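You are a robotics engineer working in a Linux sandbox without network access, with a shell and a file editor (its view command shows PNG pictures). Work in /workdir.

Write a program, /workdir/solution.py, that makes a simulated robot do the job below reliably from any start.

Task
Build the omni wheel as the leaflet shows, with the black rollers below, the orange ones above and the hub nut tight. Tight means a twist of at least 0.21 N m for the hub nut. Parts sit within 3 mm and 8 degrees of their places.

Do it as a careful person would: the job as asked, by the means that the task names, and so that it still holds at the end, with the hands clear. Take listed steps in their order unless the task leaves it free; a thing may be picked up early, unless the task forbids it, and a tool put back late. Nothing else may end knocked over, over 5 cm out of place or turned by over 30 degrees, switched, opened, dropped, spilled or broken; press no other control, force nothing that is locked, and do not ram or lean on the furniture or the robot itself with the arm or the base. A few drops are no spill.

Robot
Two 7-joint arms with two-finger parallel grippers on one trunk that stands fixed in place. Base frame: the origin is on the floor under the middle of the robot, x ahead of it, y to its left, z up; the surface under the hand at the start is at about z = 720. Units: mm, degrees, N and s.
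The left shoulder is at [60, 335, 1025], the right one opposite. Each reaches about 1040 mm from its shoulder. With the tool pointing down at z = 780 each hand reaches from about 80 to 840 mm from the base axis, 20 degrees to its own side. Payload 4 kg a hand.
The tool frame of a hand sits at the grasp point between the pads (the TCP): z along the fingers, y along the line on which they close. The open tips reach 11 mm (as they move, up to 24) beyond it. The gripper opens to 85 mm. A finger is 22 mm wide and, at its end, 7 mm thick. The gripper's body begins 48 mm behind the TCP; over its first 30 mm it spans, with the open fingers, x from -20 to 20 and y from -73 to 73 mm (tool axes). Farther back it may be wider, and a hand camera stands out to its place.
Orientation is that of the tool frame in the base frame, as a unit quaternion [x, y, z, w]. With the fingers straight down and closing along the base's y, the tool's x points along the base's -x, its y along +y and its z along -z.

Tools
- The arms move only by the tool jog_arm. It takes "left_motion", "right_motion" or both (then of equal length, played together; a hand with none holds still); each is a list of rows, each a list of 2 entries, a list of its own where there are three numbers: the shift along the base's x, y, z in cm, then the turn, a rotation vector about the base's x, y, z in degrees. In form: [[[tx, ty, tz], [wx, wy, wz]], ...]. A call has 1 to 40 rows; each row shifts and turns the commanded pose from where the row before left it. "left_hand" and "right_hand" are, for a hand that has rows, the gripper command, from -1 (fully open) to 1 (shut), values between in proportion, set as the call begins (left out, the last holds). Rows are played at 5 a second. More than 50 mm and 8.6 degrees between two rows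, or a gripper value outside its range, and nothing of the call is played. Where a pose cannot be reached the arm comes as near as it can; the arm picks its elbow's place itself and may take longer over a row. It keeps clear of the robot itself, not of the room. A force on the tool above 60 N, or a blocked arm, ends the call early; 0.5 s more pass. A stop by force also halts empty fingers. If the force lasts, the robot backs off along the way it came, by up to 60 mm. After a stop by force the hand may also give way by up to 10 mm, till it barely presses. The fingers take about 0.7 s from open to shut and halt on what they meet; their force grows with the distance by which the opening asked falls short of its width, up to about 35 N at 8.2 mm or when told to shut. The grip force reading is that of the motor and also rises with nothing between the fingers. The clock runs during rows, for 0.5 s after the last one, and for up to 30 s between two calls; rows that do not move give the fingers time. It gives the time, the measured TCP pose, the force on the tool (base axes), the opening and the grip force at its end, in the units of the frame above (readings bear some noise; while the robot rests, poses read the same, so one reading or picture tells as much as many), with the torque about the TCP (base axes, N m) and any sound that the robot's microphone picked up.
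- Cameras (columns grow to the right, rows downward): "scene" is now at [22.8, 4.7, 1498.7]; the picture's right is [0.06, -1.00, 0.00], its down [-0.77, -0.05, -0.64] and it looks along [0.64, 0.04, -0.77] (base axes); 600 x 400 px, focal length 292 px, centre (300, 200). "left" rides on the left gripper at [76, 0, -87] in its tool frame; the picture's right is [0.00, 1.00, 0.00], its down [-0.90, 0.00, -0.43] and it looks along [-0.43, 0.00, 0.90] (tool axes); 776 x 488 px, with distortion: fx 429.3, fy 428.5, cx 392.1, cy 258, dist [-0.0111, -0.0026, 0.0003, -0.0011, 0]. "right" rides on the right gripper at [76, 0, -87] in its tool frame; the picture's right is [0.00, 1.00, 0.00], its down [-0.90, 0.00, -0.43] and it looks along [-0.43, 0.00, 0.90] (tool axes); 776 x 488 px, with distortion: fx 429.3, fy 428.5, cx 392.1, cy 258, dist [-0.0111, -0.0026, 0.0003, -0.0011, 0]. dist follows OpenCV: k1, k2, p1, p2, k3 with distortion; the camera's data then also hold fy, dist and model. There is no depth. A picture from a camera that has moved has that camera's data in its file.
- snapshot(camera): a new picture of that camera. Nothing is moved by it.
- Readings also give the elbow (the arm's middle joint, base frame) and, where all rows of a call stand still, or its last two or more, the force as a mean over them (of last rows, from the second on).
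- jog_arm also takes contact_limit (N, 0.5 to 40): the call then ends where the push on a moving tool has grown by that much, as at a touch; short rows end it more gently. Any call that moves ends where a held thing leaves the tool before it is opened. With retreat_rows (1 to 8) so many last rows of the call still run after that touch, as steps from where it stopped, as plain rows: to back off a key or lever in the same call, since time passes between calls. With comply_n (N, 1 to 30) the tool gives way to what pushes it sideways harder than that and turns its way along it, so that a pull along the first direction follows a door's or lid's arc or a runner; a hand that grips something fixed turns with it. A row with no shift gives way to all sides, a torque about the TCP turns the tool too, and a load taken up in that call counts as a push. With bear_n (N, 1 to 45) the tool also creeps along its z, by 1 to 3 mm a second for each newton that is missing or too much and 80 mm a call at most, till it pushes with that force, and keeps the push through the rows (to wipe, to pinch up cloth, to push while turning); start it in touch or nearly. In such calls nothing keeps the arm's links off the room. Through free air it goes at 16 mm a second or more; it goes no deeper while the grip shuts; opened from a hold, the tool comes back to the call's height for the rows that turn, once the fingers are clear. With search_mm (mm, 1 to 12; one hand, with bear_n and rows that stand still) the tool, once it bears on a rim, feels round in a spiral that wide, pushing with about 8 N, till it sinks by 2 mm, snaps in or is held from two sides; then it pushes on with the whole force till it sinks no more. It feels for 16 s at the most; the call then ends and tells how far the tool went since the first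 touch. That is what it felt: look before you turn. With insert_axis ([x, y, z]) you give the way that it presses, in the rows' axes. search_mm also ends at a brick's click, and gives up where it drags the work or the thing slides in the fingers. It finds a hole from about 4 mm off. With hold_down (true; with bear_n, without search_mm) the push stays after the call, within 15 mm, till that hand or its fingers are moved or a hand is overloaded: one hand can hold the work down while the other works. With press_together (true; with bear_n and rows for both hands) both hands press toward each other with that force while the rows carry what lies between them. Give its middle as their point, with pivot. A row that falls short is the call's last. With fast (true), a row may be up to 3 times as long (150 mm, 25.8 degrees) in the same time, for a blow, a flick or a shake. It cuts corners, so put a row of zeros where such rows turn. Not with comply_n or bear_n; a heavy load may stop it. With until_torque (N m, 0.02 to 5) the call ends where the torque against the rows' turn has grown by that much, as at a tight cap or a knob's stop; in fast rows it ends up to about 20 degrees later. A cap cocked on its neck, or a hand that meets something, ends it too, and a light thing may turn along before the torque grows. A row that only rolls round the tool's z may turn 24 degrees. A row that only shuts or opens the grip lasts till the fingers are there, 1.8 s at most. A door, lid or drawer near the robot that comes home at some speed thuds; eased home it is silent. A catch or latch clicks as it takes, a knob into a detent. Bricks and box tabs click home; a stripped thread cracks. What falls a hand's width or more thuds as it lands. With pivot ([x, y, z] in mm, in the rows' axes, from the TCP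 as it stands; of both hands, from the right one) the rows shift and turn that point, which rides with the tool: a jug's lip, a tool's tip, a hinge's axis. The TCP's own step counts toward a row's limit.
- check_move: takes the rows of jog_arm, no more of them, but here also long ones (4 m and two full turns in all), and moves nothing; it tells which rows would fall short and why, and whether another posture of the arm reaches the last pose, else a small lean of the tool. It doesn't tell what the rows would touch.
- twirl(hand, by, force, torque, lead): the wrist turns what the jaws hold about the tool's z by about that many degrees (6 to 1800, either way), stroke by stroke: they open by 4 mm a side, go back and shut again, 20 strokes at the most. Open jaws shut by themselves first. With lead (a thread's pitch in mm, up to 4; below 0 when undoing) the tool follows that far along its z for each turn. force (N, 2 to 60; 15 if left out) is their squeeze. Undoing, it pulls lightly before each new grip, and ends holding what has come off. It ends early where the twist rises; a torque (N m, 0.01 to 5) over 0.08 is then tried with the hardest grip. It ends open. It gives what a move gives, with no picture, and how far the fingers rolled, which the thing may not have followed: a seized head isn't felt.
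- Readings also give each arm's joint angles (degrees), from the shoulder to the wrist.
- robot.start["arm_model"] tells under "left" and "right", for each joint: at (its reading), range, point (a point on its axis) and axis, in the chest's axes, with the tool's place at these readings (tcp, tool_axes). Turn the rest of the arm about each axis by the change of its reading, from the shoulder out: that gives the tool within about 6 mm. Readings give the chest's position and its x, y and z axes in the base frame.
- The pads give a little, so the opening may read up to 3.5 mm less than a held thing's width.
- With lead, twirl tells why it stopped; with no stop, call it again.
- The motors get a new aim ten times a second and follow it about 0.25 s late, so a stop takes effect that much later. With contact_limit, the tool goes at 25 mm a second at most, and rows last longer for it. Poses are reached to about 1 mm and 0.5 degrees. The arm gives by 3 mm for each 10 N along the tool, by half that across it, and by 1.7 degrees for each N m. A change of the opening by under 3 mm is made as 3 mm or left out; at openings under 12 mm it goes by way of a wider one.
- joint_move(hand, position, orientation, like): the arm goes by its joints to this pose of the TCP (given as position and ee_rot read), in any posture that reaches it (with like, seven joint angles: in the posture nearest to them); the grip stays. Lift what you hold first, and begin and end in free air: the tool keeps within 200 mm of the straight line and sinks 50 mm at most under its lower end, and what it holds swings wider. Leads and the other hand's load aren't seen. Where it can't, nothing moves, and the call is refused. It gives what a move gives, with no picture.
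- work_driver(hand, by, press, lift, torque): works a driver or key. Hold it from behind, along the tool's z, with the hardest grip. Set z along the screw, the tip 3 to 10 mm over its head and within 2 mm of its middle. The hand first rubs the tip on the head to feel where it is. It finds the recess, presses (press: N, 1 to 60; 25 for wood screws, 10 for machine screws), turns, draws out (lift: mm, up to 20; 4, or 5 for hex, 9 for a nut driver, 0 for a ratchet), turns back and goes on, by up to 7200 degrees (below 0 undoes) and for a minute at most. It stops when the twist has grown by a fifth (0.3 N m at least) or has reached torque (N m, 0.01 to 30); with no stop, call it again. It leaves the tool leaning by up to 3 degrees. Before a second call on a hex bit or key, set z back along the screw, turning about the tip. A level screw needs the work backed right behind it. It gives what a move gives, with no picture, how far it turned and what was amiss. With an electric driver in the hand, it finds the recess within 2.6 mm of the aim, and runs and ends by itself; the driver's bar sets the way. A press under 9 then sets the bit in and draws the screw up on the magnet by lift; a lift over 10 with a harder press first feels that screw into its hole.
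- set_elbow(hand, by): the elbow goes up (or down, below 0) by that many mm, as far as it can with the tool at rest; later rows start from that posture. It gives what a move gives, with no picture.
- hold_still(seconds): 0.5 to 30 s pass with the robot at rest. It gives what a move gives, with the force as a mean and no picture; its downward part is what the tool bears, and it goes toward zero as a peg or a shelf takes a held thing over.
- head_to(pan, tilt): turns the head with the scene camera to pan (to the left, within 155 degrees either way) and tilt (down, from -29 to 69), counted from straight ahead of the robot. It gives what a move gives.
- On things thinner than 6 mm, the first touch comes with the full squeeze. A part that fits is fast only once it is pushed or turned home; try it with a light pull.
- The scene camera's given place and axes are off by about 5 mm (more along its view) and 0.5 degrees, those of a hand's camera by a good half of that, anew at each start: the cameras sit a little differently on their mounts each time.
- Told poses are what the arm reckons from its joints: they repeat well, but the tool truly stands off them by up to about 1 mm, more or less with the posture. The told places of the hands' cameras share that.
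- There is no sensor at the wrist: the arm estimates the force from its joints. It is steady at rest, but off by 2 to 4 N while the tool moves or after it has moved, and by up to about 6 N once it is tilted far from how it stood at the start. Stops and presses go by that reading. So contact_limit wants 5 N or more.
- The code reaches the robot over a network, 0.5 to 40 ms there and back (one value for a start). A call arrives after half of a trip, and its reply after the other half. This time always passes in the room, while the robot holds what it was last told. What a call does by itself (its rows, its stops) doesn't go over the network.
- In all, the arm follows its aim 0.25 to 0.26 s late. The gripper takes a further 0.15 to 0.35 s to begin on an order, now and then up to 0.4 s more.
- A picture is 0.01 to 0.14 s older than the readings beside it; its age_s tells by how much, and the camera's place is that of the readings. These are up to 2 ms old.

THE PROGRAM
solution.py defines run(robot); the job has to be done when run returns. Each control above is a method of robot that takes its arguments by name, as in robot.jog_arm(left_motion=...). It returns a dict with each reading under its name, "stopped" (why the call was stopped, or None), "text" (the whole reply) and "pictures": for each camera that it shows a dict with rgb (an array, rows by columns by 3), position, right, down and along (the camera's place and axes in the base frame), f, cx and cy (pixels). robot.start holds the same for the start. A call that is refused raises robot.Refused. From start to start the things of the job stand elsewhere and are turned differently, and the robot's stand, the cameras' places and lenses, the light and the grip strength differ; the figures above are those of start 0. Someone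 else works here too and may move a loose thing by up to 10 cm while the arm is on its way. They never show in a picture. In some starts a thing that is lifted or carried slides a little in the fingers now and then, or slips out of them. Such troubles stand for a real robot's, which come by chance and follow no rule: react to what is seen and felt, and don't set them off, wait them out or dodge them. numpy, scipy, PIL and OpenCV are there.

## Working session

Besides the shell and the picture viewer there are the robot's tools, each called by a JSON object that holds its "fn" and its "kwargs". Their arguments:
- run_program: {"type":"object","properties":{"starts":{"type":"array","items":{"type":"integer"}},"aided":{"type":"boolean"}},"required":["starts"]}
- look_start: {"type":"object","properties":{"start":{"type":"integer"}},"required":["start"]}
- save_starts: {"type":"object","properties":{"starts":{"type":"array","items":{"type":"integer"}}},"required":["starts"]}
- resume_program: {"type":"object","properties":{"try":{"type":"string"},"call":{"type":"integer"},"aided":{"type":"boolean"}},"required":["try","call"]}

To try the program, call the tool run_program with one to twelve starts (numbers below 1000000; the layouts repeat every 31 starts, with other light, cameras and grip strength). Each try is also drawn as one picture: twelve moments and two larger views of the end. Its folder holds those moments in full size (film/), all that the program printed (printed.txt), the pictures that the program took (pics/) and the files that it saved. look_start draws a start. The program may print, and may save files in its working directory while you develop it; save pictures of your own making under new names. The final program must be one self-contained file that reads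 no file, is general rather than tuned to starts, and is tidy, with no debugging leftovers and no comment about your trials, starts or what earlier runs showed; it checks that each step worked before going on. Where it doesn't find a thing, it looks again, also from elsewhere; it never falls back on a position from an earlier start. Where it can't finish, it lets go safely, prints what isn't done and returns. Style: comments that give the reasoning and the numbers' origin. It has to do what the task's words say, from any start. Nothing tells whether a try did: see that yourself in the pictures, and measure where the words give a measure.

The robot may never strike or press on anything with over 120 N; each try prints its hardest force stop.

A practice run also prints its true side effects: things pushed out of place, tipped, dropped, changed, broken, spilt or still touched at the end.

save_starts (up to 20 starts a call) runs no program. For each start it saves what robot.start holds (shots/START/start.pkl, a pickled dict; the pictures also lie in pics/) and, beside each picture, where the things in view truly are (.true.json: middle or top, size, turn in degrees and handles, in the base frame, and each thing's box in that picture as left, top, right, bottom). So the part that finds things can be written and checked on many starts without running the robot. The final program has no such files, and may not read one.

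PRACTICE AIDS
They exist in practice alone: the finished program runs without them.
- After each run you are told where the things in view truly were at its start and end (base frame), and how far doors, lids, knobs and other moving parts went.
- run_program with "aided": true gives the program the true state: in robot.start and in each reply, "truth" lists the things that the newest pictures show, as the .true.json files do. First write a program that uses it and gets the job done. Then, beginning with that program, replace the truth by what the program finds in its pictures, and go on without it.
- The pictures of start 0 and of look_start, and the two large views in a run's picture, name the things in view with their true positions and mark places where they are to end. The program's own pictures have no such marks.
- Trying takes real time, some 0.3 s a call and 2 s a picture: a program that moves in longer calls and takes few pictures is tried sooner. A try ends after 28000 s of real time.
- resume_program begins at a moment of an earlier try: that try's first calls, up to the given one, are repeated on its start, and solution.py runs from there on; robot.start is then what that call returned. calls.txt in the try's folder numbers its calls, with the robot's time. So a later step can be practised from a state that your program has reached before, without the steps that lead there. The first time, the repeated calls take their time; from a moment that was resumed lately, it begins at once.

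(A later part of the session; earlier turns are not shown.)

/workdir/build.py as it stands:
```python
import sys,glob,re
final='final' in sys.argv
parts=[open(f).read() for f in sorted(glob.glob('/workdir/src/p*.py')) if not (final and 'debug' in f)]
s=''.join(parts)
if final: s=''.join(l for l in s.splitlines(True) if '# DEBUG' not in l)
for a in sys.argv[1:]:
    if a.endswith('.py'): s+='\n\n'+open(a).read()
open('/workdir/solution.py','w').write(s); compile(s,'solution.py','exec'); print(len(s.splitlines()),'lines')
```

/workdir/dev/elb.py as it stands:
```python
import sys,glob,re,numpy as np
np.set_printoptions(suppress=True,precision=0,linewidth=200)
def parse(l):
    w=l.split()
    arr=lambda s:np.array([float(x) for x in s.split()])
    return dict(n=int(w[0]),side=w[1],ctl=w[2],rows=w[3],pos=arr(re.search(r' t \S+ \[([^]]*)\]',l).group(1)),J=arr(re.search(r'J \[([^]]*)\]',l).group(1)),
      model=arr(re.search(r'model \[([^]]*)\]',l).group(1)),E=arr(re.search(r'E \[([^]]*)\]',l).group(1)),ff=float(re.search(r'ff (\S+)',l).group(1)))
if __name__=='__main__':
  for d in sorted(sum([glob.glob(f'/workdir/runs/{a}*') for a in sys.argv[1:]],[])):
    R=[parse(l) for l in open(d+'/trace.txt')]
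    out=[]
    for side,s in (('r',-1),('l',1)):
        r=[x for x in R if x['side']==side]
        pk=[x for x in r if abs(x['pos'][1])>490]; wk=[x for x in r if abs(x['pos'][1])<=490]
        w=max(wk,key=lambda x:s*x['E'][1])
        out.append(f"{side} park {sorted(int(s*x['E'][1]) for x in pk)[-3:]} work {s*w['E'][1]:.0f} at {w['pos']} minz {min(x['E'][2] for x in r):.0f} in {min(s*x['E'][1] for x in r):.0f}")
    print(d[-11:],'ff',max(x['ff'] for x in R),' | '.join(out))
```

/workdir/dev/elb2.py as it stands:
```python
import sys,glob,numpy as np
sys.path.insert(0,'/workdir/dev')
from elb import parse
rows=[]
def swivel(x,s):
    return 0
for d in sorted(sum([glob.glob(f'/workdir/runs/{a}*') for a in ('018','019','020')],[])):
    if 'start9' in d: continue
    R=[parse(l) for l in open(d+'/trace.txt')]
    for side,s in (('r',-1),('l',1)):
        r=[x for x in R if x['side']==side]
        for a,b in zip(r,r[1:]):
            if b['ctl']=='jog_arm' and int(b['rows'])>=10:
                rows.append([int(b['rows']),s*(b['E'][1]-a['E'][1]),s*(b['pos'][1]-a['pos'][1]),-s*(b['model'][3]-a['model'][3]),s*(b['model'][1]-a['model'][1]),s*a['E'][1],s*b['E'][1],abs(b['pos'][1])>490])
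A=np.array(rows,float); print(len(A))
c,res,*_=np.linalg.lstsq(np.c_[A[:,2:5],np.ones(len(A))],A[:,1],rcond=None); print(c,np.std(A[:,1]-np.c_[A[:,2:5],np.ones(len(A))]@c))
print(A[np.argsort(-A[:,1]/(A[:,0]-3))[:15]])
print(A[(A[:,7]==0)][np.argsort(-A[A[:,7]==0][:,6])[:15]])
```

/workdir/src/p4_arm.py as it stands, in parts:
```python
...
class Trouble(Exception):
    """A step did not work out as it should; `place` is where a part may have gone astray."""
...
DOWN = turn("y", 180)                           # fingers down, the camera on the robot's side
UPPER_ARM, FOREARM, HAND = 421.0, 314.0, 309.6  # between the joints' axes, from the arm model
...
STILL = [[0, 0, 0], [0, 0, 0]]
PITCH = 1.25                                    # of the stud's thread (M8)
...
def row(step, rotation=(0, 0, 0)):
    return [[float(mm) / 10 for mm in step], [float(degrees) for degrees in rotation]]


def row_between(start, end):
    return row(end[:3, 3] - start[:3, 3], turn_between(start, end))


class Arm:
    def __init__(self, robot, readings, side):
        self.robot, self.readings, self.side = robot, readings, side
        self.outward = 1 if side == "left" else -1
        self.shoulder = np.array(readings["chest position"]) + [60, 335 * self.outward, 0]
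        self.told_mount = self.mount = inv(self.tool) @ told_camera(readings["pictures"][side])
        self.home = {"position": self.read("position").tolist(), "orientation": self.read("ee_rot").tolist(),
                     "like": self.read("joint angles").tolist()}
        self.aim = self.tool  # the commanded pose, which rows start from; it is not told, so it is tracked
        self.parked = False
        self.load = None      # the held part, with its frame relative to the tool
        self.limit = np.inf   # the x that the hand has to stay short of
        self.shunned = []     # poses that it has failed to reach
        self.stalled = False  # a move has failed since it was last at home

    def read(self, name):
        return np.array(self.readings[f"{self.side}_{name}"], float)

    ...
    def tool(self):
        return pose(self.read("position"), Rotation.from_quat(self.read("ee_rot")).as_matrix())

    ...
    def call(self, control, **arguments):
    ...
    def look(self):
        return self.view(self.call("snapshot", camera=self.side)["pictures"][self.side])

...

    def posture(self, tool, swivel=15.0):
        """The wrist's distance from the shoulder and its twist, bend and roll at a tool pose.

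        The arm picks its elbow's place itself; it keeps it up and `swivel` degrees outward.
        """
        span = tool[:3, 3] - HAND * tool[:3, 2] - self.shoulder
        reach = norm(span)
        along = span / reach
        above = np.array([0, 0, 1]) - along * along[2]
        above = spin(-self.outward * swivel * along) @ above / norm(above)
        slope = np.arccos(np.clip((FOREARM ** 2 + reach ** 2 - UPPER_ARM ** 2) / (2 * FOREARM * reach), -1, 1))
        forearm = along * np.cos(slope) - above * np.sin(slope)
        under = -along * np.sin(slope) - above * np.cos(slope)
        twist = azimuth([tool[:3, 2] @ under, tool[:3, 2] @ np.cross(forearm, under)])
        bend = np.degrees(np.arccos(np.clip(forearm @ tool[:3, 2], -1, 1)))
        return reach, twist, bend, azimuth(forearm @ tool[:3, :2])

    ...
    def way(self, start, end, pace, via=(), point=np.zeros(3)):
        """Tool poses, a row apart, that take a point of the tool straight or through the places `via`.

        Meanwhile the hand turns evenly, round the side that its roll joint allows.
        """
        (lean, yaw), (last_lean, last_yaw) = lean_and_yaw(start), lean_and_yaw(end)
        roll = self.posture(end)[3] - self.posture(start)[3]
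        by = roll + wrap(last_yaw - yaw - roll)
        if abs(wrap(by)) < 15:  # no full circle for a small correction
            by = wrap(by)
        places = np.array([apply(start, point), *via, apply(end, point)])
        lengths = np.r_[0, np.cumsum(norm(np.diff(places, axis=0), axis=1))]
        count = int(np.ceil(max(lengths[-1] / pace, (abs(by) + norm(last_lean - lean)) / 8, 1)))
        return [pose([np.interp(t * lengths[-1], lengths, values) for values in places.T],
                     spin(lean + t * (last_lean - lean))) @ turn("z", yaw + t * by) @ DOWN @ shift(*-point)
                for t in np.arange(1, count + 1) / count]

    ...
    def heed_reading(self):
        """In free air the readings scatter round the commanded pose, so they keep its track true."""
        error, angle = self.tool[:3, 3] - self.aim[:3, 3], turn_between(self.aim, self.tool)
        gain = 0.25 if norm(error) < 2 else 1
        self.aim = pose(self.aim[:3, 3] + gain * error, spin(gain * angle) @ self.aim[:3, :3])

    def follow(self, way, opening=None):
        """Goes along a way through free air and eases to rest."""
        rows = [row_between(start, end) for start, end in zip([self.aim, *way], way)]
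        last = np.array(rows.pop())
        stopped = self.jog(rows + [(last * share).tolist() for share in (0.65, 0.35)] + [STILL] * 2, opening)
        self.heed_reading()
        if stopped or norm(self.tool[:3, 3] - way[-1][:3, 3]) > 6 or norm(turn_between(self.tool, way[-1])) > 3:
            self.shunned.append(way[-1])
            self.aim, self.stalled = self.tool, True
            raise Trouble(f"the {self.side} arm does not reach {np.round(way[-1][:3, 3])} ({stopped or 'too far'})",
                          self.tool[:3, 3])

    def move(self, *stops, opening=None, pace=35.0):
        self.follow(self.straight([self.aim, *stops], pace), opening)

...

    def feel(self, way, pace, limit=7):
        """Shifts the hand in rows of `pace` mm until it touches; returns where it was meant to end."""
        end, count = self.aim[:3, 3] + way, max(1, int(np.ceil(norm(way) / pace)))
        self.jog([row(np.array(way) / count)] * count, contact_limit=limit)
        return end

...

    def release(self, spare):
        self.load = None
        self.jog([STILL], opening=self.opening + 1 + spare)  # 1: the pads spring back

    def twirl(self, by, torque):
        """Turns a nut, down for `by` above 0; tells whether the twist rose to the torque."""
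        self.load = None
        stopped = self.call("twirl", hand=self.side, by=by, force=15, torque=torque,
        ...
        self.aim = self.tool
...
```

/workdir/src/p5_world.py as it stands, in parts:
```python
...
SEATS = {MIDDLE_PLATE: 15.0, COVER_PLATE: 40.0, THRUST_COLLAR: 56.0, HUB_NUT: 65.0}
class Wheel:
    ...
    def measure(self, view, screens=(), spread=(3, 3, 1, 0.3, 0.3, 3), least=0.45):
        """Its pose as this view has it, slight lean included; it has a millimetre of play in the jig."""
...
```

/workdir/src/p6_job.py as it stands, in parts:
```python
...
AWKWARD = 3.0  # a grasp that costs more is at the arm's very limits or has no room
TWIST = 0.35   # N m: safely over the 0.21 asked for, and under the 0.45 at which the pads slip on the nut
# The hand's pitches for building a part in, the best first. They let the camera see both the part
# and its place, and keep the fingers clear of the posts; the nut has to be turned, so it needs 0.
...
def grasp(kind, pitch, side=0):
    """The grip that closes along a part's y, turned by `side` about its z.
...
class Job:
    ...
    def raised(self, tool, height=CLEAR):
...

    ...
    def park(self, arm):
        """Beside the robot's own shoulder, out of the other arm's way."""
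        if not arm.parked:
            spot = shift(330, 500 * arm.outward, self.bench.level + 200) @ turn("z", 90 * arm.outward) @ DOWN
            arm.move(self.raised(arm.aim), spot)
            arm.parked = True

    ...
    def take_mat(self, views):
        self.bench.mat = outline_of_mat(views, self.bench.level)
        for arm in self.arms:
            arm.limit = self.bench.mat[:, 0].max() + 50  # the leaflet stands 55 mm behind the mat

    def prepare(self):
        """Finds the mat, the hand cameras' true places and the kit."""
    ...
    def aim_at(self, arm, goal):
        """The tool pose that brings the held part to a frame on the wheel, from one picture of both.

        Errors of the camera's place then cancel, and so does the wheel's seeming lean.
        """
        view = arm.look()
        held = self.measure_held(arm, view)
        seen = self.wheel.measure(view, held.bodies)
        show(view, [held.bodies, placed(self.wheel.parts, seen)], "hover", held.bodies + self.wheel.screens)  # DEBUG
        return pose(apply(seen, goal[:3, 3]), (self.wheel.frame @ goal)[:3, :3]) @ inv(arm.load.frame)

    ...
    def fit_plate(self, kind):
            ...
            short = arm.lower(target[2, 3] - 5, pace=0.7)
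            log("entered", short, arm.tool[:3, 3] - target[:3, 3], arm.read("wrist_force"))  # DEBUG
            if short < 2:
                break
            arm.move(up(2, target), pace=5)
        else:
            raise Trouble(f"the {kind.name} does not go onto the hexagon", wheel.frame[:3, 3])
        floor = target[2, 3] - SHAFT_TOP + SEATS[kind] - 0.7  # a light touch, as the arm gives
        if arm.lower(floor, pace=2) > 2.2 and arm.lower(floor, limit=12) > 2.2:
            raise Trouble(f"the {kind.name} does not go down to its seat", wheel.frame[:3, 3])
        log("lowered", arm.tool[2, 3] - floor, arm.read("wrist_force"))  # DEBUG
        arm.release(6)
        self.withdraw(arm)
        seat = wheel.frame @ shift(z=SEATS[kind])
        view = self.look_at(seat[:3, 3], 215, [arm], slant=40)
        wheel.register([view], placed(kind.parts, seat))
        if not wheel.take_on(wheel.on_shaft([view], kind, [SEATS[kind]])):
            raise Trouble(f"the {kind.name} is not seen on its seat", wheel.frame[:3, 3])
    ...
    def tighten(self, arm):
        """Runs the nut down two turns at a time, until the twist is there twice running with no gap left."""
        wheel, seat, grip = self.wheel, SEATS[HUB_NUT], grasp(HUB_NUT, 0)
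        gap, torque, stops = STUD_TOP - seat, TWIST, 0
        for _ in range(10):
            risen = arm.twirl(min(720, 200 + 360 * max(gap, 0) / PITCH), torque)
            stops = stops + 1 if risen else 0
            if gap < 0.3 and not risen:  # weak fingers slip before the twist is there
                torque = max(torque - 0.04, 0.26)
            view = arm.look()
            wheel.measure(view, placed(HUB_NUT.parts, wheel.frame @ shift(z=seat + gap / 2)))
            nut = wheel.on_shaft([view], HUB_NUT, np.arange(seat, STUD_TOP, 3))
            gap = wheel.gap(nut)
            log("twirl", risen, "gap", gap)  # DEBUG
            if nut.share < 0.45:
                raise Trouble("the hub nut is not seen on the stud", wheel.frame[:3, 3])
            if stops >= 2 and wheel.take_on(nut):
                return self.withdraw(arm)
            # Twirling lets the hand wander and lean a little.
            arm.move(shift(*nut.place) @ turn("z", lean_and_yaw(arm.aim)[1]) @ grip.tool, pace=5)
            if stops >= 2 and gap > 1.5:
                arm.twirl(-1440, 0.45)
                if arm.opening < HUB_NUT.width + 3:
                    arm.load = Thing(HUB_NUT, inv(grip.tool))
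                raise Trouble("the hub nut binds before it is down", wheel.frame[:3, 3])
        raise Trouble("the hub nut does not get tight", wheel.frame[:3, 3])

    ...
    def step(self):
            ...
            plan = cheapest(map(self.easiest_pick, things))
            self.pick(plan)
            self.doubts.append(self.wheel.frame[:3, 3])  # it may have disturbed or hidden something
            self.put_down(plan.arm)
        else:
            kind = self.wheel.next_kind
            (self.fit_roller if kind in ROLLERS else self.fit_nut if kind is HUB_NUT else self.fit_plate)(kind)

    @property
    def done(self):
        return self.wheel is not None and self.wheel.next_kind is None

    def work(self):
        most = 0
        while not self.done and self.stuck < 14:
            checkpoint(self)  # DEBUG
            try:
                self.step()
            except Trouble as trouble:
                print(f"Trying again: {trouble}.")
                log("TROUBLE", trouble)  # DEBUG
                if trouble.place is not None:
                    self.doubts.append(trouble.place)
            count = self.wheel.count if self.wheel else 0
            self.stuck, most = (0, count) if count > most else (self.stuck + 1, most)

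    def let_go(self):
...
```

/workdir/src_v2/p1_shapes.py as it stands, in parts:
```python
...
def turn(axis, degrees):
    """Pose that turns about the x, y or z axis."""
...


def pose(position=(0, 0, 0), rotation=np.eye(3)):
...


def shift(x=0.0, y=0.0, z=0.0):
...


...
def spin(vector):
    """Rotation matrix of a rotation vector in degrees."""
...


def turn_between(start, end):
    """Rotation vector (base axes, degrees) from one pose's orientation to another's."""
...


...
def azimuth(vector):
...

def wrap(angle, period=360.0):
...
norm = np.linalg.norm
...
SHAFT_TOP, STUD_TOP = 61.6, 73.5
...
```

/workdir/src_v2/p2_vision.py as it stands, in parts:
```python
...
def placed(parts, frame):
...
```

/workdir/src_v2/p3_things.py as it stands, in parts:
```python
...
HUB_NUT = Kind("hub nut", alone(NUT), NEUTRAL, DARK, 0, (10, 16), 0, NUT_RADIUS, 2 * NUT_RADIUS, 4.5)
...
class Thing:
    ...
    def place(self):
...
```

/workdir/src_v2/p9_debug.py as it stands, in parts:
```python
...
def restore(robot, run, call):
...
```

```bash
cd /workdir && cat runs/021_start9/log.txt | cut -c1-300
```

```text
[0] left start [ 558.2  357.4 1016.4] J [  25.   32.   50.   77.  -25.   81. -156.] E [ 272.  239. 1377.] model [ 583.   13.   78. -172.] 0.0 
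[1] left up [ 558.3  357.6 1016.6] J [  14.   28.   28.   77.  -14.   78. -166.] E [ 259.  288. 1393.] model [ 583.   13.   78. -172.] 1.6 
[1] time: 1.6
left_position: [558.3, 357.6, 1016.6]
left_ee_rot: [0.0, 1.0, -0.001, 0.0]
left_wrist_force: [1.1, -0.7, -0.2]
left_moment: [0.15, 0.03, 0.0]
left_opening: 85.3
left_finger_force: 0.0
left_joint angles: [13.7, 28.5, 28.3, 76.8, -13.5, 78.0, -165.6]
left_elbow: [259.1, 287.9, 1393.1]
left hand out of reach, approached as far as the arm can: row 1
right_position: [435.7, -146.8, 1054.7]
ri
[2] left aside [330.2 500.  940.3] J [  -2.   10.   36.  119.   -8.   53. -138.] E [ 138.  339. 1438.] model [389.  15.  55. 166.] 4.3 
[3] yaw 0 [ 560.4 -200.6  879.8] J [ -4.  42. -33.  85.  24.  60. 146.] E [ 335. -358. 1342.] model [544. -17.  59. 152.] 6.8 
[5] yaw 40 [ 560.  -200.7  880.3] J [  43.   44.   50.   88.  -36.   65. -125.] E [ 282. -135. 1324.] model [ 542.  -17.   58. -169.] 16.6 
[6] yaw 80 [ 559.8 -200.   880.5] J [ 38.  41.  40.  87. -29.  62. -91.] E [ 285. -162. 1338.] model [ 544.  -17.   59. -129.] 18.8 
[7] yaw 120 [ 560.3 -199.8  880.1] J [ 32.  39.  30.  87. -21.  60. -58.] E [ 289. -192. 1349.] model [544. -17.  59. -89.] 21.1 
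[8] up [ 560.4 -199.9  880.1] J [ 30.  38.  25.  87. -17.  59. -60.] E [ 292. -206. 1353.] model [544. -17.  59. -89.] 22.1 
[8] time: 22.1
left_position: [330.4, 499.9, 940.2]
left_ee_rot: [0.0, 1.0, -0.001, 0.0]
left_wrist_force: [1.1, -2.2, 0.3]
left_moment: [0.47, 0.19, -0.03]
left_opening: 85.3
left_finger_force: 0.1
left_joint angles: [-1.4, 10.2, 36.1, 118.7, -7.5, 53.3, -138.4]
left_elbow: [138.0, 339.0, 1438.0]
right_position: [560.4, -199.9, 880.1]
right_ee_rot: [0.866, -0.501, 0.002, 0.002]
right_wrist_force: [1.
[9] up [ 560.4 -199.9  880.3] J [ 21.  37.  11.  86.  -7.  57. -69.] E [ 299. -244. 1360.] model [544. -17.  59. -89.] 23.4 
[9] time: 23.4
left_position: [330.4, 499.9, 940.2]
left_ee_rot: [0.0, 1.0, -0.001, 0.0]
left_wrist_force: [1.2, -2.2, 0.3]
left_moment: [0.48, 0.19, -0.03]
left_opening: 85.3
left_finger_force: 0.1
left_joint angles: [-1.4, 10.2, 36.1, 118.7, -7.5, 53.3, -138.4]
left_elbow: [138.0, 339.0, 1438.0]
right_position: [560.4, -199.9, 880.3]
right_ee_rot: [0.866, -0.501, 0.002, 0.001]
right_wrist_force: [0.
[10] yaw 160 [ 560.2 -200.2  880.4] J [ 15.  37.   0.  86.  -0.  57. -34.] E [ 306. -272. 1361.] model [544. -17.  59. -48.] 25.7 
[11] yaw 200 [ 560.4 -200.6  879.9] J [  8.  38. -10.  86.   8.  57.  -0.] E [ 314. -297. 1359.] model [543. -17.  59.  -9.] 27.8 
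[12] yaw 240 [ 560.  -200.6  880.6] J [  2.  39. -22.  86.  16.  58.  32.] E [ 323. -329. 1353.] model [543. -17.  59.  31.] 30.1 
[13] still [ 560.  -200.6  880.5] J [  2.  39. -22.  86.  16.  58.  32.] E [ 323. -329. 1353.] model [543. -17.  59.  31.] 36.6 
[14] updown [ 559.5 -199.9  880. ] J [  2.  39. -22.  85.  16.  59.  34.] E [ 324. -329. 1352.] model [544. -16.  59.  32.] 39.0 
[15] updown [ 559.9 -200.5  879.8] J [  2.  39. -21.  85.  15.  58.  34.] E [ 324. -328. 1352.] model [544. -16.  59.  32.] 41.3 
[16] updown [ 559.6 -200.1  879.9] J [  2.  39. -21.  86.  15.  58.  33.] E [ 322. -325. 1354.] model [543. -17.  59.  31.] 43.6 
[17] up [ 559.8 -199.9  880. ] J [  7.  38. -12.  86.   9.  57.  38.] E [ 315. -303. 1358.] model [543. -17.  59.  31.] 44.7 
[17] time: 44.7
left_position: [330.4, 499.9, 940.3]
left_ee_rot: [0.0, 1.0, -0.001, 0.0]
left_wrist_force: [-0.2, -2.5, -1.1]
left_moment: [0.51, -0.04, 0.03]
left_opening: 85.3
left_finger_force: 0.0
left_joint angles: [-1.4, 10.1, 36.1, 118.7, -7.5, 53.3, -138.4]
left_elbow: [138.0, 339.0, 1438.0]
right_position: [559.8, -199.9, 880.0]
right_ee_rot: [0.867, 0.498, 0.0, 0.002]
right_wrist_force: [2.0
[18] yaw 200 [ 560.1 -200.1  880.4] J [13. 37. -2. 86.  2. 57.  4.] E [ 308. -278. 1361.] model [544. -17.  59.  -8.] 46.9 
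[19] yaw 160 [ 560.5 -200.2  880.6] J [ 19.  37.   8.  86.  -6.  57. -29.] E [ 301. -252. 1361.] model [543. -16.  59. -48.] 49.2 
[20] yaw 120 [ 559.8 -200.2  879.8] J [ 26.  38.  19.  87. -13.  58. -64.] E [ 295. -223. 1357.] model [543. -17.  59. -89.] 51.5 
[21] yaw 80 [ 559.7 -200.4  880.2] J [ 32.  39.  29.  87. -21.  60. -98.] E [ 290. -195. 1350.] model [ 544.  -17.   59. -128.] 53.6 
[22] yaw 40 [ 560.  -200.4  880.1] J [  38.   41.   40.   87.  -29.   62. -131.] E [ 285. -164. 1339.] model [ 542.  -17.   58. -168.] 55.9 
[23] up [ 560.  -200.7  879.7] J [  29.   38.   24.   87.  -17.   59. -141.] E [ 293. -210. 1354.] model [ 543.  -17.   59. -168.] 57.3 
[23] time: 57.3
left_position: [330.4, 499.9, 940.2]
left_ee_rot: [0.0, 1.0, -0.001, 0.0]
left_wrist_force: [0.4, -2.0, 0.1]
left_moment: [0.43, 0.1, 0.04]
left_opening: 85.3
left_finger_force: 0.0
left_joint angles: [-1.4, 10.2, 36.1, 118.7, -7.5, 53.3, -138.4]
left_elbow: [138.0, 339.0, 1438.0]
right_position: [560.0, -200.7, 879.7]
right_ee_rot: [-0.343, 0.939, 0.0, 0.0]
right_wrist_force: [0.7, 0.9
[24] park [ 319.6 -429.5  939.9] J [  21.    4.   45.  125.   -4.   52. -153.] E [  96. -324. 1444.] model [ 356.  -14.   53. -178.] 60.4 
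```

```bash
cd /workdir && sed -n '250,251p;258,261p;278,285p' runs/020_start16/trace.txt | sed -e 's/J \[.*E \[[^]]*\]//' | cut -c1-150; grep -A14 "^\[241\]\|^\[240\] pick" runs/020_start16/log.txt | cut -c1-120 | head -24; ls runs/020_start17/state3*; sed -i 's/^print(c,/np.set_printoptions(precision=2); print(c,/; s/rcond=None); print(c,/rcond=None); np.set_printoptions(precision=2); print(c,/' dev/elb2.py; python3 dev/elb2.py | head -2
cat > dev/resume.py <<'E'
def run(robot):
    readings = dict(robot.start); 
    def yaw():
        r = robot.snapshot(camera="right")
        return [(t.get("name"), t.get("turn")) for t in r["truth"] if "nut" in str(t.get("name")) or "collar" in str(t.get("name"))] or r["truth"][:1]
    print(yaw())
    def jog(rows, **k): return robot.jog_arm(right_motion=rows, **k)
    r = jog([STILL] * 6, right_hand=1); print("gripped", r["right_opening"], r["right_finger_force"], r["right_moment"], yaw())
    for i in range(12):
        r = jog([[[0, 0, 0], [0, 0, -1.5]]] + [STILL] * 3); print(-1.5 * (i + 1), r["right_moment"], r["right_wrist_force"], r["right_joint angles"][6], yaw())
E
python3 build.py dev/resume.py
```

```text
250 r jog_arm 6 {'contact_limit': 7} t 546.8 [ 642.7 -110.5  837.2] F [0.3 1.  0.8] M [-0.22 -0.15  0.11] o 27.5 ff 22.2    
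251 r snapshot  {'camera': 'right'} t None [ 642.7 -110.5  837.2] F [0.3 1.  0.8] M [-0.22 -0.15  0.11] o 27.5 ff 22.2    
258 r jog_arm 2 {} t 554.3 [ 643.4 -111.3  836.9] F [ 0.1  0.8 -1.3] M [-0.21 -0.08  0.11] o 27.5 ff 21.5    
259 r jog_arm 10 {'contact_limit': 7} t 556.8 [ 643.5 -111.2  831.6] F [ 0.4  0.2 -0.4] M [-0.04 -0.05  0.12] o 27.5 ff 21.2    
260 r jog_arm 9 {'contact_limit': 7} t 559.5 [ 643.  -110.7  817.5] F [-0.7  0.8  1.8] M [-0.04 -0.03  0.03] o 27.5 ff 21.9  stopped in row 9 (right h
261 r jog_arm 4 {'contact_limit': 12} t 560.8 [ 643.  -110.7  817.2] F [-2.3 -0.1  7.2] M [-0.05  0.05  0.01] o 27.5 ff 21.8    
278 r jog_arm 6 {'contact_limit': 7} t 606.2 [ 641.7 -110.7  839.6] F [0.6 1.  1.8] M [-0.1   0.14  0.15] o 27.5 ff 22.1    
279 r snapshot  {'camera': 'right'} t None [ 641.7 -110.7  839.6] F [0.6 1.  1.8] M [-0.1   0.14  0.15] o 27.5 ff 22.1    
280 r jog_arm 4 {} t 608.4 [ 641.9 -110.1  838.1] F [ 0.9 -0.4  0.9] M [0.08 0.08 0.08] o 27.5 ff 21.9    
281 r jog_arm 2 {} t 609.3 [ 642.  -110.3  838.8] F [ 1.1  0.1 -0.1] M [ 0.05  0.14 -0.01] o 27.5 ff 22.0    
282 r jog_arm 2 {} t 610.2 [ 642.1 -110.7  838.3] F [ 0.5  0.4 -0.7] M [ 0.01 -0.06 -0.23] o 27.5 ff 21.8    
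283 r jog_arm 10 {'contact_limit': 7} t 612.7 [ 642.2 -110.4  833. ] F [-0.5  1.4  0.3] M [-0.15 -0.08 -0.04] o 27.5 ff 21.3    
284 r jog_arm 9 {'contact_limit': 7} t 615.0 [ 642.2 -110.3  815.3] F [ 0.8 -0.1  0.9] M [-0.01  0.09  0.28] o 27.5 ff 21.8    
285 r jog_arm 1 {'right_hand': 0.18117647058823538} t 616.1 [ 642.3 -110.3  815.6] F [ 0.6 -0.5  1.6] M [0.01 0.09 0.28] o 34.3 ff 0.0    
[241] wheel [ 641.84 -111.25  739.62   -0.21    0.24    0.56] 0.65
[241]    slot 0 [ 0.06 -0.02  0.06  0.    0.16 -0.11] 0.68 0.95
[241]    slot 60 [ 0.31  0.32  0.03  0.   -0.47  1.77] 0.7 0.94
[241]    slot 120 [ 0.33  0.17  0.08  0.   -0.45  0.07] 0.74 0.96
[241]    slot 180 [ 0.24 -0.24  0.05 -0.   -2.21  1.41] 0.76 0.96
[241]    slot 240 [ 0.23  0.24  0.1  -0.    0.77 -0.8 ] 0.89 0.95
[241]    slot 300 [-0.25  0.62  0.08  0.    0.16 -0.62] 0.67 0.96
[241] pick cover plate right 0.06 [ 748.05 -290.57  739.34   -0.05    0.      0.06] None
[243] seen [ 747.24 -290.45  739.47   -0.17   -0.11    0.04] 0.81
[246] gripped 27.5 [-0.58 -0.32  0.24  0.15  0.32  0.24]
[246] carry [1.15 0.09 0.09]
[248] held [ 0.06  0.05 -0.01 -0.08  0.06  0.01] 0.82
[248] wheel [ 642.89 -110.37  739.24    0.06   -0.25    0.59] 0.7
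[251] held [-0.01 -0.01 -0.    0.04 -0.1   0.05] 0.85
[251] wheel [ 642.6  -110.44  739.28    0.01   -0.19    0.53] 0.7
[259] entered 0.78 [ 0.36 -0.12 -4.22] [ 0.4  0.2 -0.4]
[261] TROUBLE the cover plate does not go down to its seat
[261] put down 1.48 [ 720.95 -230.56  739.09    0.      0.      0.52]
[261] carry [1.06]
[269] wheel [ 642.39 -110.74  739.34   -0.     -0.09    0.83] 0.69
[269] wheel [ 641.44 -110.02  739.65    0.16    0.05    0.98] 0.69
[269]    slot 0 [-0.07  0.53  0.33  0.    0.04 -0.22] 0.87 0.96
runs/020_start17/state313.pkl
1206
[ 0.48  0.29 -1.95 -1.  ] 66.37256590678102
1832 lines
```

{"fn": "resume_program", "kwargs": {"try": "020_start17", "call": 327, "aided": true}}

```text
start 17: the program ran to its end; ended at 872 s after 27 calls; force stops 0; side effects: om nut is still touched; picture: runs/022_start17/film.png
truly, at the start (base frame, mm): black roller middle [565.0, 115.0, 750.0], turned -90.0 degrees; black roller middle [565.0, 175.0, 750.0], turned -90.0 degrees; black roller middle [565.0, 235.0, 750.0], turned -90.0 degrees; black roller middle [637.0, 115.0, 750.0], turned -90.0 degrees; black roller middle [637.0, 175.0, 750.0], turned -90.0 degrees; black roller middle [637.0, 235.0, 750.0], turned -90.0 degrees; orange roller middle [565.0, -135.0, 750.0], turned -90.0 degrees; orange roller middle [565.0, -195.0, 750.0], turned -90.0 degrees; orange roller middle [565.0, -255.0, 750.0], turned -90.0 degrees; orange roller middle [637.0, -135.0, 750.0], turned -90.0 degrees; orange roller middle [637.0, -195.0, 750.0], turned -90.0 degrees; orange roller middle [637.0, -255.0, 750.0], turned -90.0 degrees; middle plate middle [747.0, 170.0, 752.0], turned -90.0 degrees; cover plate middle [747.0, -190.0,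 748.0], turned -90.0 degrees; thrust collar middle [762.0, 38.0, 744.0], turned -90.0 degrees; hub nut middle [762.0, -58.0, 747.0], turned -90.0 degrees
truly, at the end (base frame, mm): black roller middle [643.0, 30.0, 751.0], turned -91.0 degrees; black roller middle [607.0, -29.0, 751.0], turned 29.0 degrees; black roller middle [677.0, 10.0, 751.0], turned -151.0 degrees; black roller middle [642.0, -50.0, 751.0], turned -91.0 degrees; black roller middle [676.0, -30.0, 751.0], turned -31.0 degrees; black roller middle [608.0, 11.0, 751.0], turned 149.0 degrees; orange roller middle [682.0, -10.0, 776.0], turned 178.0 degrees; orange roller middle [621.0, -44.0, 776.0], turned -122.0 degrees; orange roller middle [661.0, -44.0, 776.0], turned -62.0 degrees; orange roller middle [623.0, 25.0, 776.0], turned -61.0 degrees; orange roller middle [603.0, -8.0, 776.0], turned 178.0 degrees; orange roller middle [663.0, 24.0, 776.0], turned -122.0 degrees; middle plate middle [642.0, -10.0, 767.0], turned -92.0 degrees; cover plate middle [642.0, -10.0, 788.0], turned -92.0 degrees; thrust collar middle [642.0, -10.0, 800.0], turned -92.0 degrees; hub nut middle [642.0, -10.0, 812.0], turned -48.0 degrees
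[('thrust collar', None), ('hub nut', None)]
gripped 31.5 28.6 [0.39, -0.14, 0.07] [('thrust collar', None), ('hub nut', None)]
-1.5 [0.38, 0.1, 0.32] [-0.7, -1.6, -0.8] 38.8 [('thrust collar', None), ('hub nut', None)]
-3.0 [0.25, 0.12, 0.36] [-0.6, -1.5, -1.2] 37.3 [('thrust collar', None), ('hub nut', None)]
-4.5 [0.16, 0.04, 0.33] [-0.4, -1.5, -0.8] 36.3 [('thrust collar', None), ('hub nut', None)]
-6.0 [0.3, -0.01, 0.2] [0.4, -1.0, -0.8] 34.8 [('thrust collar', None), ('hub nut', None)]
-7.5 [0.26, -0.08, 0.32] [-0.9, -1.7, -0.6] 33.2 [('thrust collar', None), ('hub nut', None)]
-9.0 [0.23, -0.08, 0.34] [-1.1, -1.8, 0.2] 32.0 [('thrust collar', None), ('hub nut', None)]
-10.5 [0.22, 0.03, 0.35] [0.2, -1.1, -1.4] 30.5 [('thrust collar', None), ('hub nut', None)]
-12.0 [0.11, 0.05, 0.44] [-0.9, -0.6, -0.5] 29.4 [('thrust collar', None), ('hub nut', None)]
-13.5 [0.22, 0.25, 0.25] [0.6, -0.7, -1.6] 27.7 [('thrust collar', None), ('hub nut', None)]
-15.0 [0.01, -0.01, 0.24] [0.0, -0.8, -1.3] 26.4 [('thrust collar', None), ('hub nut', None)]
-16.5 [0.04, 0.28, 0.22] [0.7, -0.6, -1.2] 24.8 [('thrust collar', None), ('hub nut', None)]
-18.0 [0.08, -0.01, 0.33] [-0.3, -0.9, -0.6] 23.7 [('thrust collar', None), ('hub nut', None)]
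```

```bash
cd /workdir && python3 - <<'E'
p='src/p4_arm.py'; s=open(p).read()
s=s.replace('''        self.limit = np.inf   # the x that the hand has to stay short of
''','''        self.limit = np.inf   # the x that the hand has to stay short of
        self.width = 480.0    # how far to its side the elbow may go
''')
s=s.replace('''    @property
    def astray(self):''','''    @property
    def roll(self):
        """The last joint's angle; the two arms are mirror images."""
        return -self.outward * self.read("joint angles")[6]

    @property
    def elbow_room(self):
        return self.width - self.outward * self.read("elbow")[1]

    @property
    def astray(self):''')
old=s[s.index('    def posture(self'):s.index('        slope = np.arccos(np.clip((FOREARM')]
new='''    def span(self, tool):
        """Length and direction of the line from shoulder to wrist, and the direction straight up from it."""
        line = tool[:3, 3] - HAND * tool[:3, 2] - self.shoulder
        along = line / norm(line)
        above = np.array([0, 0, 1]) - along * along[2]
        return norm(line), along, above / norm(above)

    def posture(self, tool, swivel=15.0):
        """The wrist's distance from the shoulder and its twist, bend and roll at a tool pose.

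        `swivel` is the angle by which the elbow is swung outward from its highest place.
        """
        reach, along, above = self.span(tool)
        above = spin(-self.outward * swivel * along) @ above
'''
s=s.replace(old,new)
s=s.replace('''        roll = self.posture(end)[3] - self.posture(start)[3]
''','''        roll = self.posture(end)[3] - self.roll - wrap(self.posture(start)[3] - self.roll)
''')
old=s[s.index('    def follow(self'):s.index('    def move(self')]
new='''    def tend_elbow(self):
        """The arm shares every turn of the hand with its elbow, which then stays where it has swung to."""
        _, along, above = self.span(self.tool)
        elbow = self.read("elbow") - self.shoulder
        swivel = azimuth([elbow @ above, -self.outward * elbow @ np.cross(along, above)])
        if self.elbow_room < 70 or not -20 < swivel < 45:
            self.call("set_elbow", hand=self.side, by=200)

    def follow(self, way, opening=None):
        """Goes along a way through free air, in legs that are too short for the elbow to swing out too far."""
        while way:
            rows = [row_between(start, end) for start, end in zip([self.aim, *way], way)]
            # The elbow moves by up to 0.6 of the hand's level way, and by 2 mm for each degree.
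            swings = np.cumsum([6 * norm(step[:2]) + 2 * norm(rotation) for step, rotation in rows])
            if swings[-1] > 50:
                self.tend_elbow()
            count = max(np.searchsorted(swings, max(self.elbow_room, 50)), 1)
            *rows, last = rows[:count]
            easing = [(np.array(last) * share).tolist() for share in (0.65, 0.35, 0, 0)]
            stopped = self.jog(rows + easing, opening)
            self.heed_reading()
            end, goal, way, opening = way[count - 1], way[-1], way[count:], None
            if stopped or norm(self.tool[:3, 3] - end[:3, 3]) > 6 or norm(turn_between(self.tool, end)) > 3:
                self.shunned.append(goal)
                self.aim, self.stalled = self.tool, True
                raise Trouble(f"the {self.side} arm does not reach {np.round(goal[:3, 3])} ({stopped or 'too far'})",
                              self.tool[:3, 3])

'''
s=s.replace(old,new)
old=s[s.index('    def feel(self'):s.index('    def release(self')]
new='''    def feel(self, way, pace, limit=7, wiggle=0):
        """Shifts the hand in rows of `pace` mm until it touches; returns where it was meant to end."""
        end, count = self.aim[:3, 3] + way, max(1, int(np.ceil(norm(way) / pace)))
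        yaws = np.diff(wiggle * np.sin(np.arange(count + 1) * np.pi / 2))
        self.jog([row(np.array(way) / count, (0, 0, yaw)) for yaw in yaws], contact_limit=limit)
        return end

    def lower(self, floor, pace=1.2, **options):
        """Goes straight down until the TCP is at that height or touches; returns how far it fell short."""
        self.feel([0, 0, floor - self.aim[2, 3]], pace, **options)
        return self.tool[2, 3] - floor

'''
s=s.replace(old,new)
open(p,'w').write(s)

p='src/p6_job.py'; s=open(p).read()
s=s.replace('''        """Beside the robot's own shoulder, out of the other arm's way."""
        if not arm.parked:
            spot = shift(330, 500 * arm.outward, self.bench.level + 200) @ turn("z", 90 * arm.outward) @ DOWN
            arm.move(self.raised(arm.aim), spot)
''','''        """Ahead of its own shoulder, out of the other arm's way, with no more of a turn than is needed."""
        if not arm.parked:
            spots = [shift(330, 450 * arm.outward, self.bench.level + 200) @ turn("z", yaw * arm.outward) @ DOWN
                     for yaw in range(90, 271, 30)]
            arm.move(self.raised(arm.aim), min(spots, key=lambda spot: abs(arm.posture(spot)[3] - arm.roll)))
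''')
s=s.replace('''  # the leaflet stands 55 mm behind the mat
''','''  # the leaflet stands 55 mm behind the mat
            arm.width = (arm.outward * self.bench.mat[:, 1]).max() + 270  # a wall may stand at the table's end
''')
s=s.replace('''        if arm.lower(floor, pace=2) > 2.2 and arm.lower(floor, limit=12) > 2.2:
''','''        # A plate's feet pass the rollers' ends closely; one that has caught slips off when it is wiggled.
        if arm.lower(floor, pace=2) > 2.2 and arm.lower(floor, pace=0.3, limit=12, wiggle=1.2) > 2.2:
''')
old=s[s.index('        """Runs the nut down two turns'):s.index('            view = arm.look()\n            wheel.measure(view, placed(HUB_NUT')]
new='''        """Runs the nut down two turns at a time, until the twist has been there twice with no gap left."""
        wheel, seat, grip = self.wheel, SEATS[HUB_NUT], grasp(HUB_NUT, 0)
        gap, torque, stops = STUD_TOP - seat, TWIST, 0
        for _ in range(12):
            risen = arm.twirl(min(720, 200 + 360 * max(gap, 0) / PITCH), torque)
            stops += risen
            if gap < 1.5 and not risen:  # more turns than the thread had left: weak fingers have slipped
                torque = max(torque - 0.05, LEAST_TWIST)
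'''
s=s.replace(old,new)
s=s.replace('''TWIST = 0.35   # N m: safely over the 0.21 asked for, and under the 0.45 at which the pads slip on the nut
''','''# N m. The twist is only estimated from the joints, so even the least that counts lies over the 0.21
# of the task; the pads slip on the nut at 0.3 to 0.5, as strong as the gripper is.
TWIST, LEAST_TWIST = 0.38, 0.25
''')
open(p,'w').write(s)
E
cat > dev/resume.py <<'E'
def run(robot):
    job = restore(robot, "020_start16", 241)
    arm = job.arms[1]; arm.width = 600; arm.aim = arm.tool; arm.load = None
    print(arm.tool[:3, 3], arm.read("wrist_force"))
    print(arm.lower(813.5, pace=0.3, limit=12, wiggle=1.2), arm.read("wrist_force"), arm.readings["stopped"])
E
python3 build.py dev/resume.py
```

```text
1863 lines
```

{"fn": "resume_program", "kwargs": {"try": "020_start16", "call": 260}}

```text
start 16: the program ran to its end; ended at 563 s after 1 calls; force stops 0; side effects: om top is still touched; picture: runs/023_start16/film.png
truly, at the start (base frame, mm): black roller middle [565.0, 15.0, 750.0], turned -90.0 degrees; black roller middle [565.0, 75.0, 750.0], turned -90.0 degrees; black roller middle [565.0, 135.0, 750.0], turned -90.0 degrees; black roller middle [637.0, 15.0, 750.0], turned -90.0 degrees; black roller middle [637.0, 75.0, 750.0], turned -90.0 degrees; black roller middle [637.0, 135.0, 750.0], turned -90.0 degrees; orange roller middle [565.0, -235.0, 750.0], turned -90.0 degrees; orange roller middle [565.0, -295.0, 750.0], turned -90.0 degrees; orange roller middle [565.0, -355.0, 750.0], turned -90.0 degrees; orange roller middle [637.0, -235.0, 750.0], turned -90.0 degrees; orange roller middle [637.0, -295.0, 750.0], turned -90.0 degrees; orange roller middle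 [637.0, -355.0, 750.0], turned -90.0 degrees; middle plate middle [747.0, 70.0, 752.0], turned -90.0 degrees; cover plate middle [747.0, -290.0, 748.0], turned -90.0 degrees; thrust collar middle [762.0, -62.0, 744.0], turned -90.0 degrees; hub nut middle [762.0, -158.0, 747.0], turned -90.0 degrees
truly, at the end (base frame, mm): black roller middle [607.0, -90.0, 751.0], turned 151.0 degrees; black roller middle [607.0, -130.0, 751.0], turned 31.0 degrees; black roller middle [641.0, -70.0, 751.0], turned -89.0 degrees; black roller middle [676.0, -89.0, 751.0], turned -149.0 degrees; black roller middle [642.0, -150.0, 751.0], turned -89.0 degrees; black roller middle [677.0, -129.0, 751.0], turned -29.0 degrees; orange roller middle [621.0, -76.0, 776.0], turned -58.0 degrees; orange roller middle [623.0, -145.0, 776.0], turned 62.0 degrees; orange roller middle [660.0, -75.0, 776.0], turned 62.0 degrees; orange roller middle [682.0, -108.0, 776.0], turned 2.0 degrees; orange roller middle [602.0, -111.0, 776.0], turned 2.0 degrees; orange roller middle [663.0, -143.0, 776.0], turned 122.0 degrees; middle plate middle [642.0, -110.0, 767.0], turned 151.0 degrees; cover plate middle [642.0, -110.0, 788.0], turned -87.0 degrees; thrust collar middle [762.0, -62.0, 744.0], turned -90.0 degrees; hub nut middle [762.0, -158.0, 747.0], turned -90.0 degrees
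[ 643.  -110.9  817.3] [-0.7  0.8  1.8]
0.7000000000000455 [1.2 1.2 2.7] None
```

```bash
cd /workdir && python3 build.py && wc -l src/*.py solution.py && ls
```

```text
1856 lines
    14 src/p0_head.py
   329 src/p1_shapes.py
   224 src/p2_vision.py
   166 src/p3_things.py
   255 src/p4_arm.py
   206 src/p5_world.py
   600 src/p6_job.py
    62 src/p9_debug.py
  1856 solution.py
  3712 total
build.py
dev
pics
res.sh
runs
shots
solution.py
src
src_v1
src_v2
start0
tab.py
```

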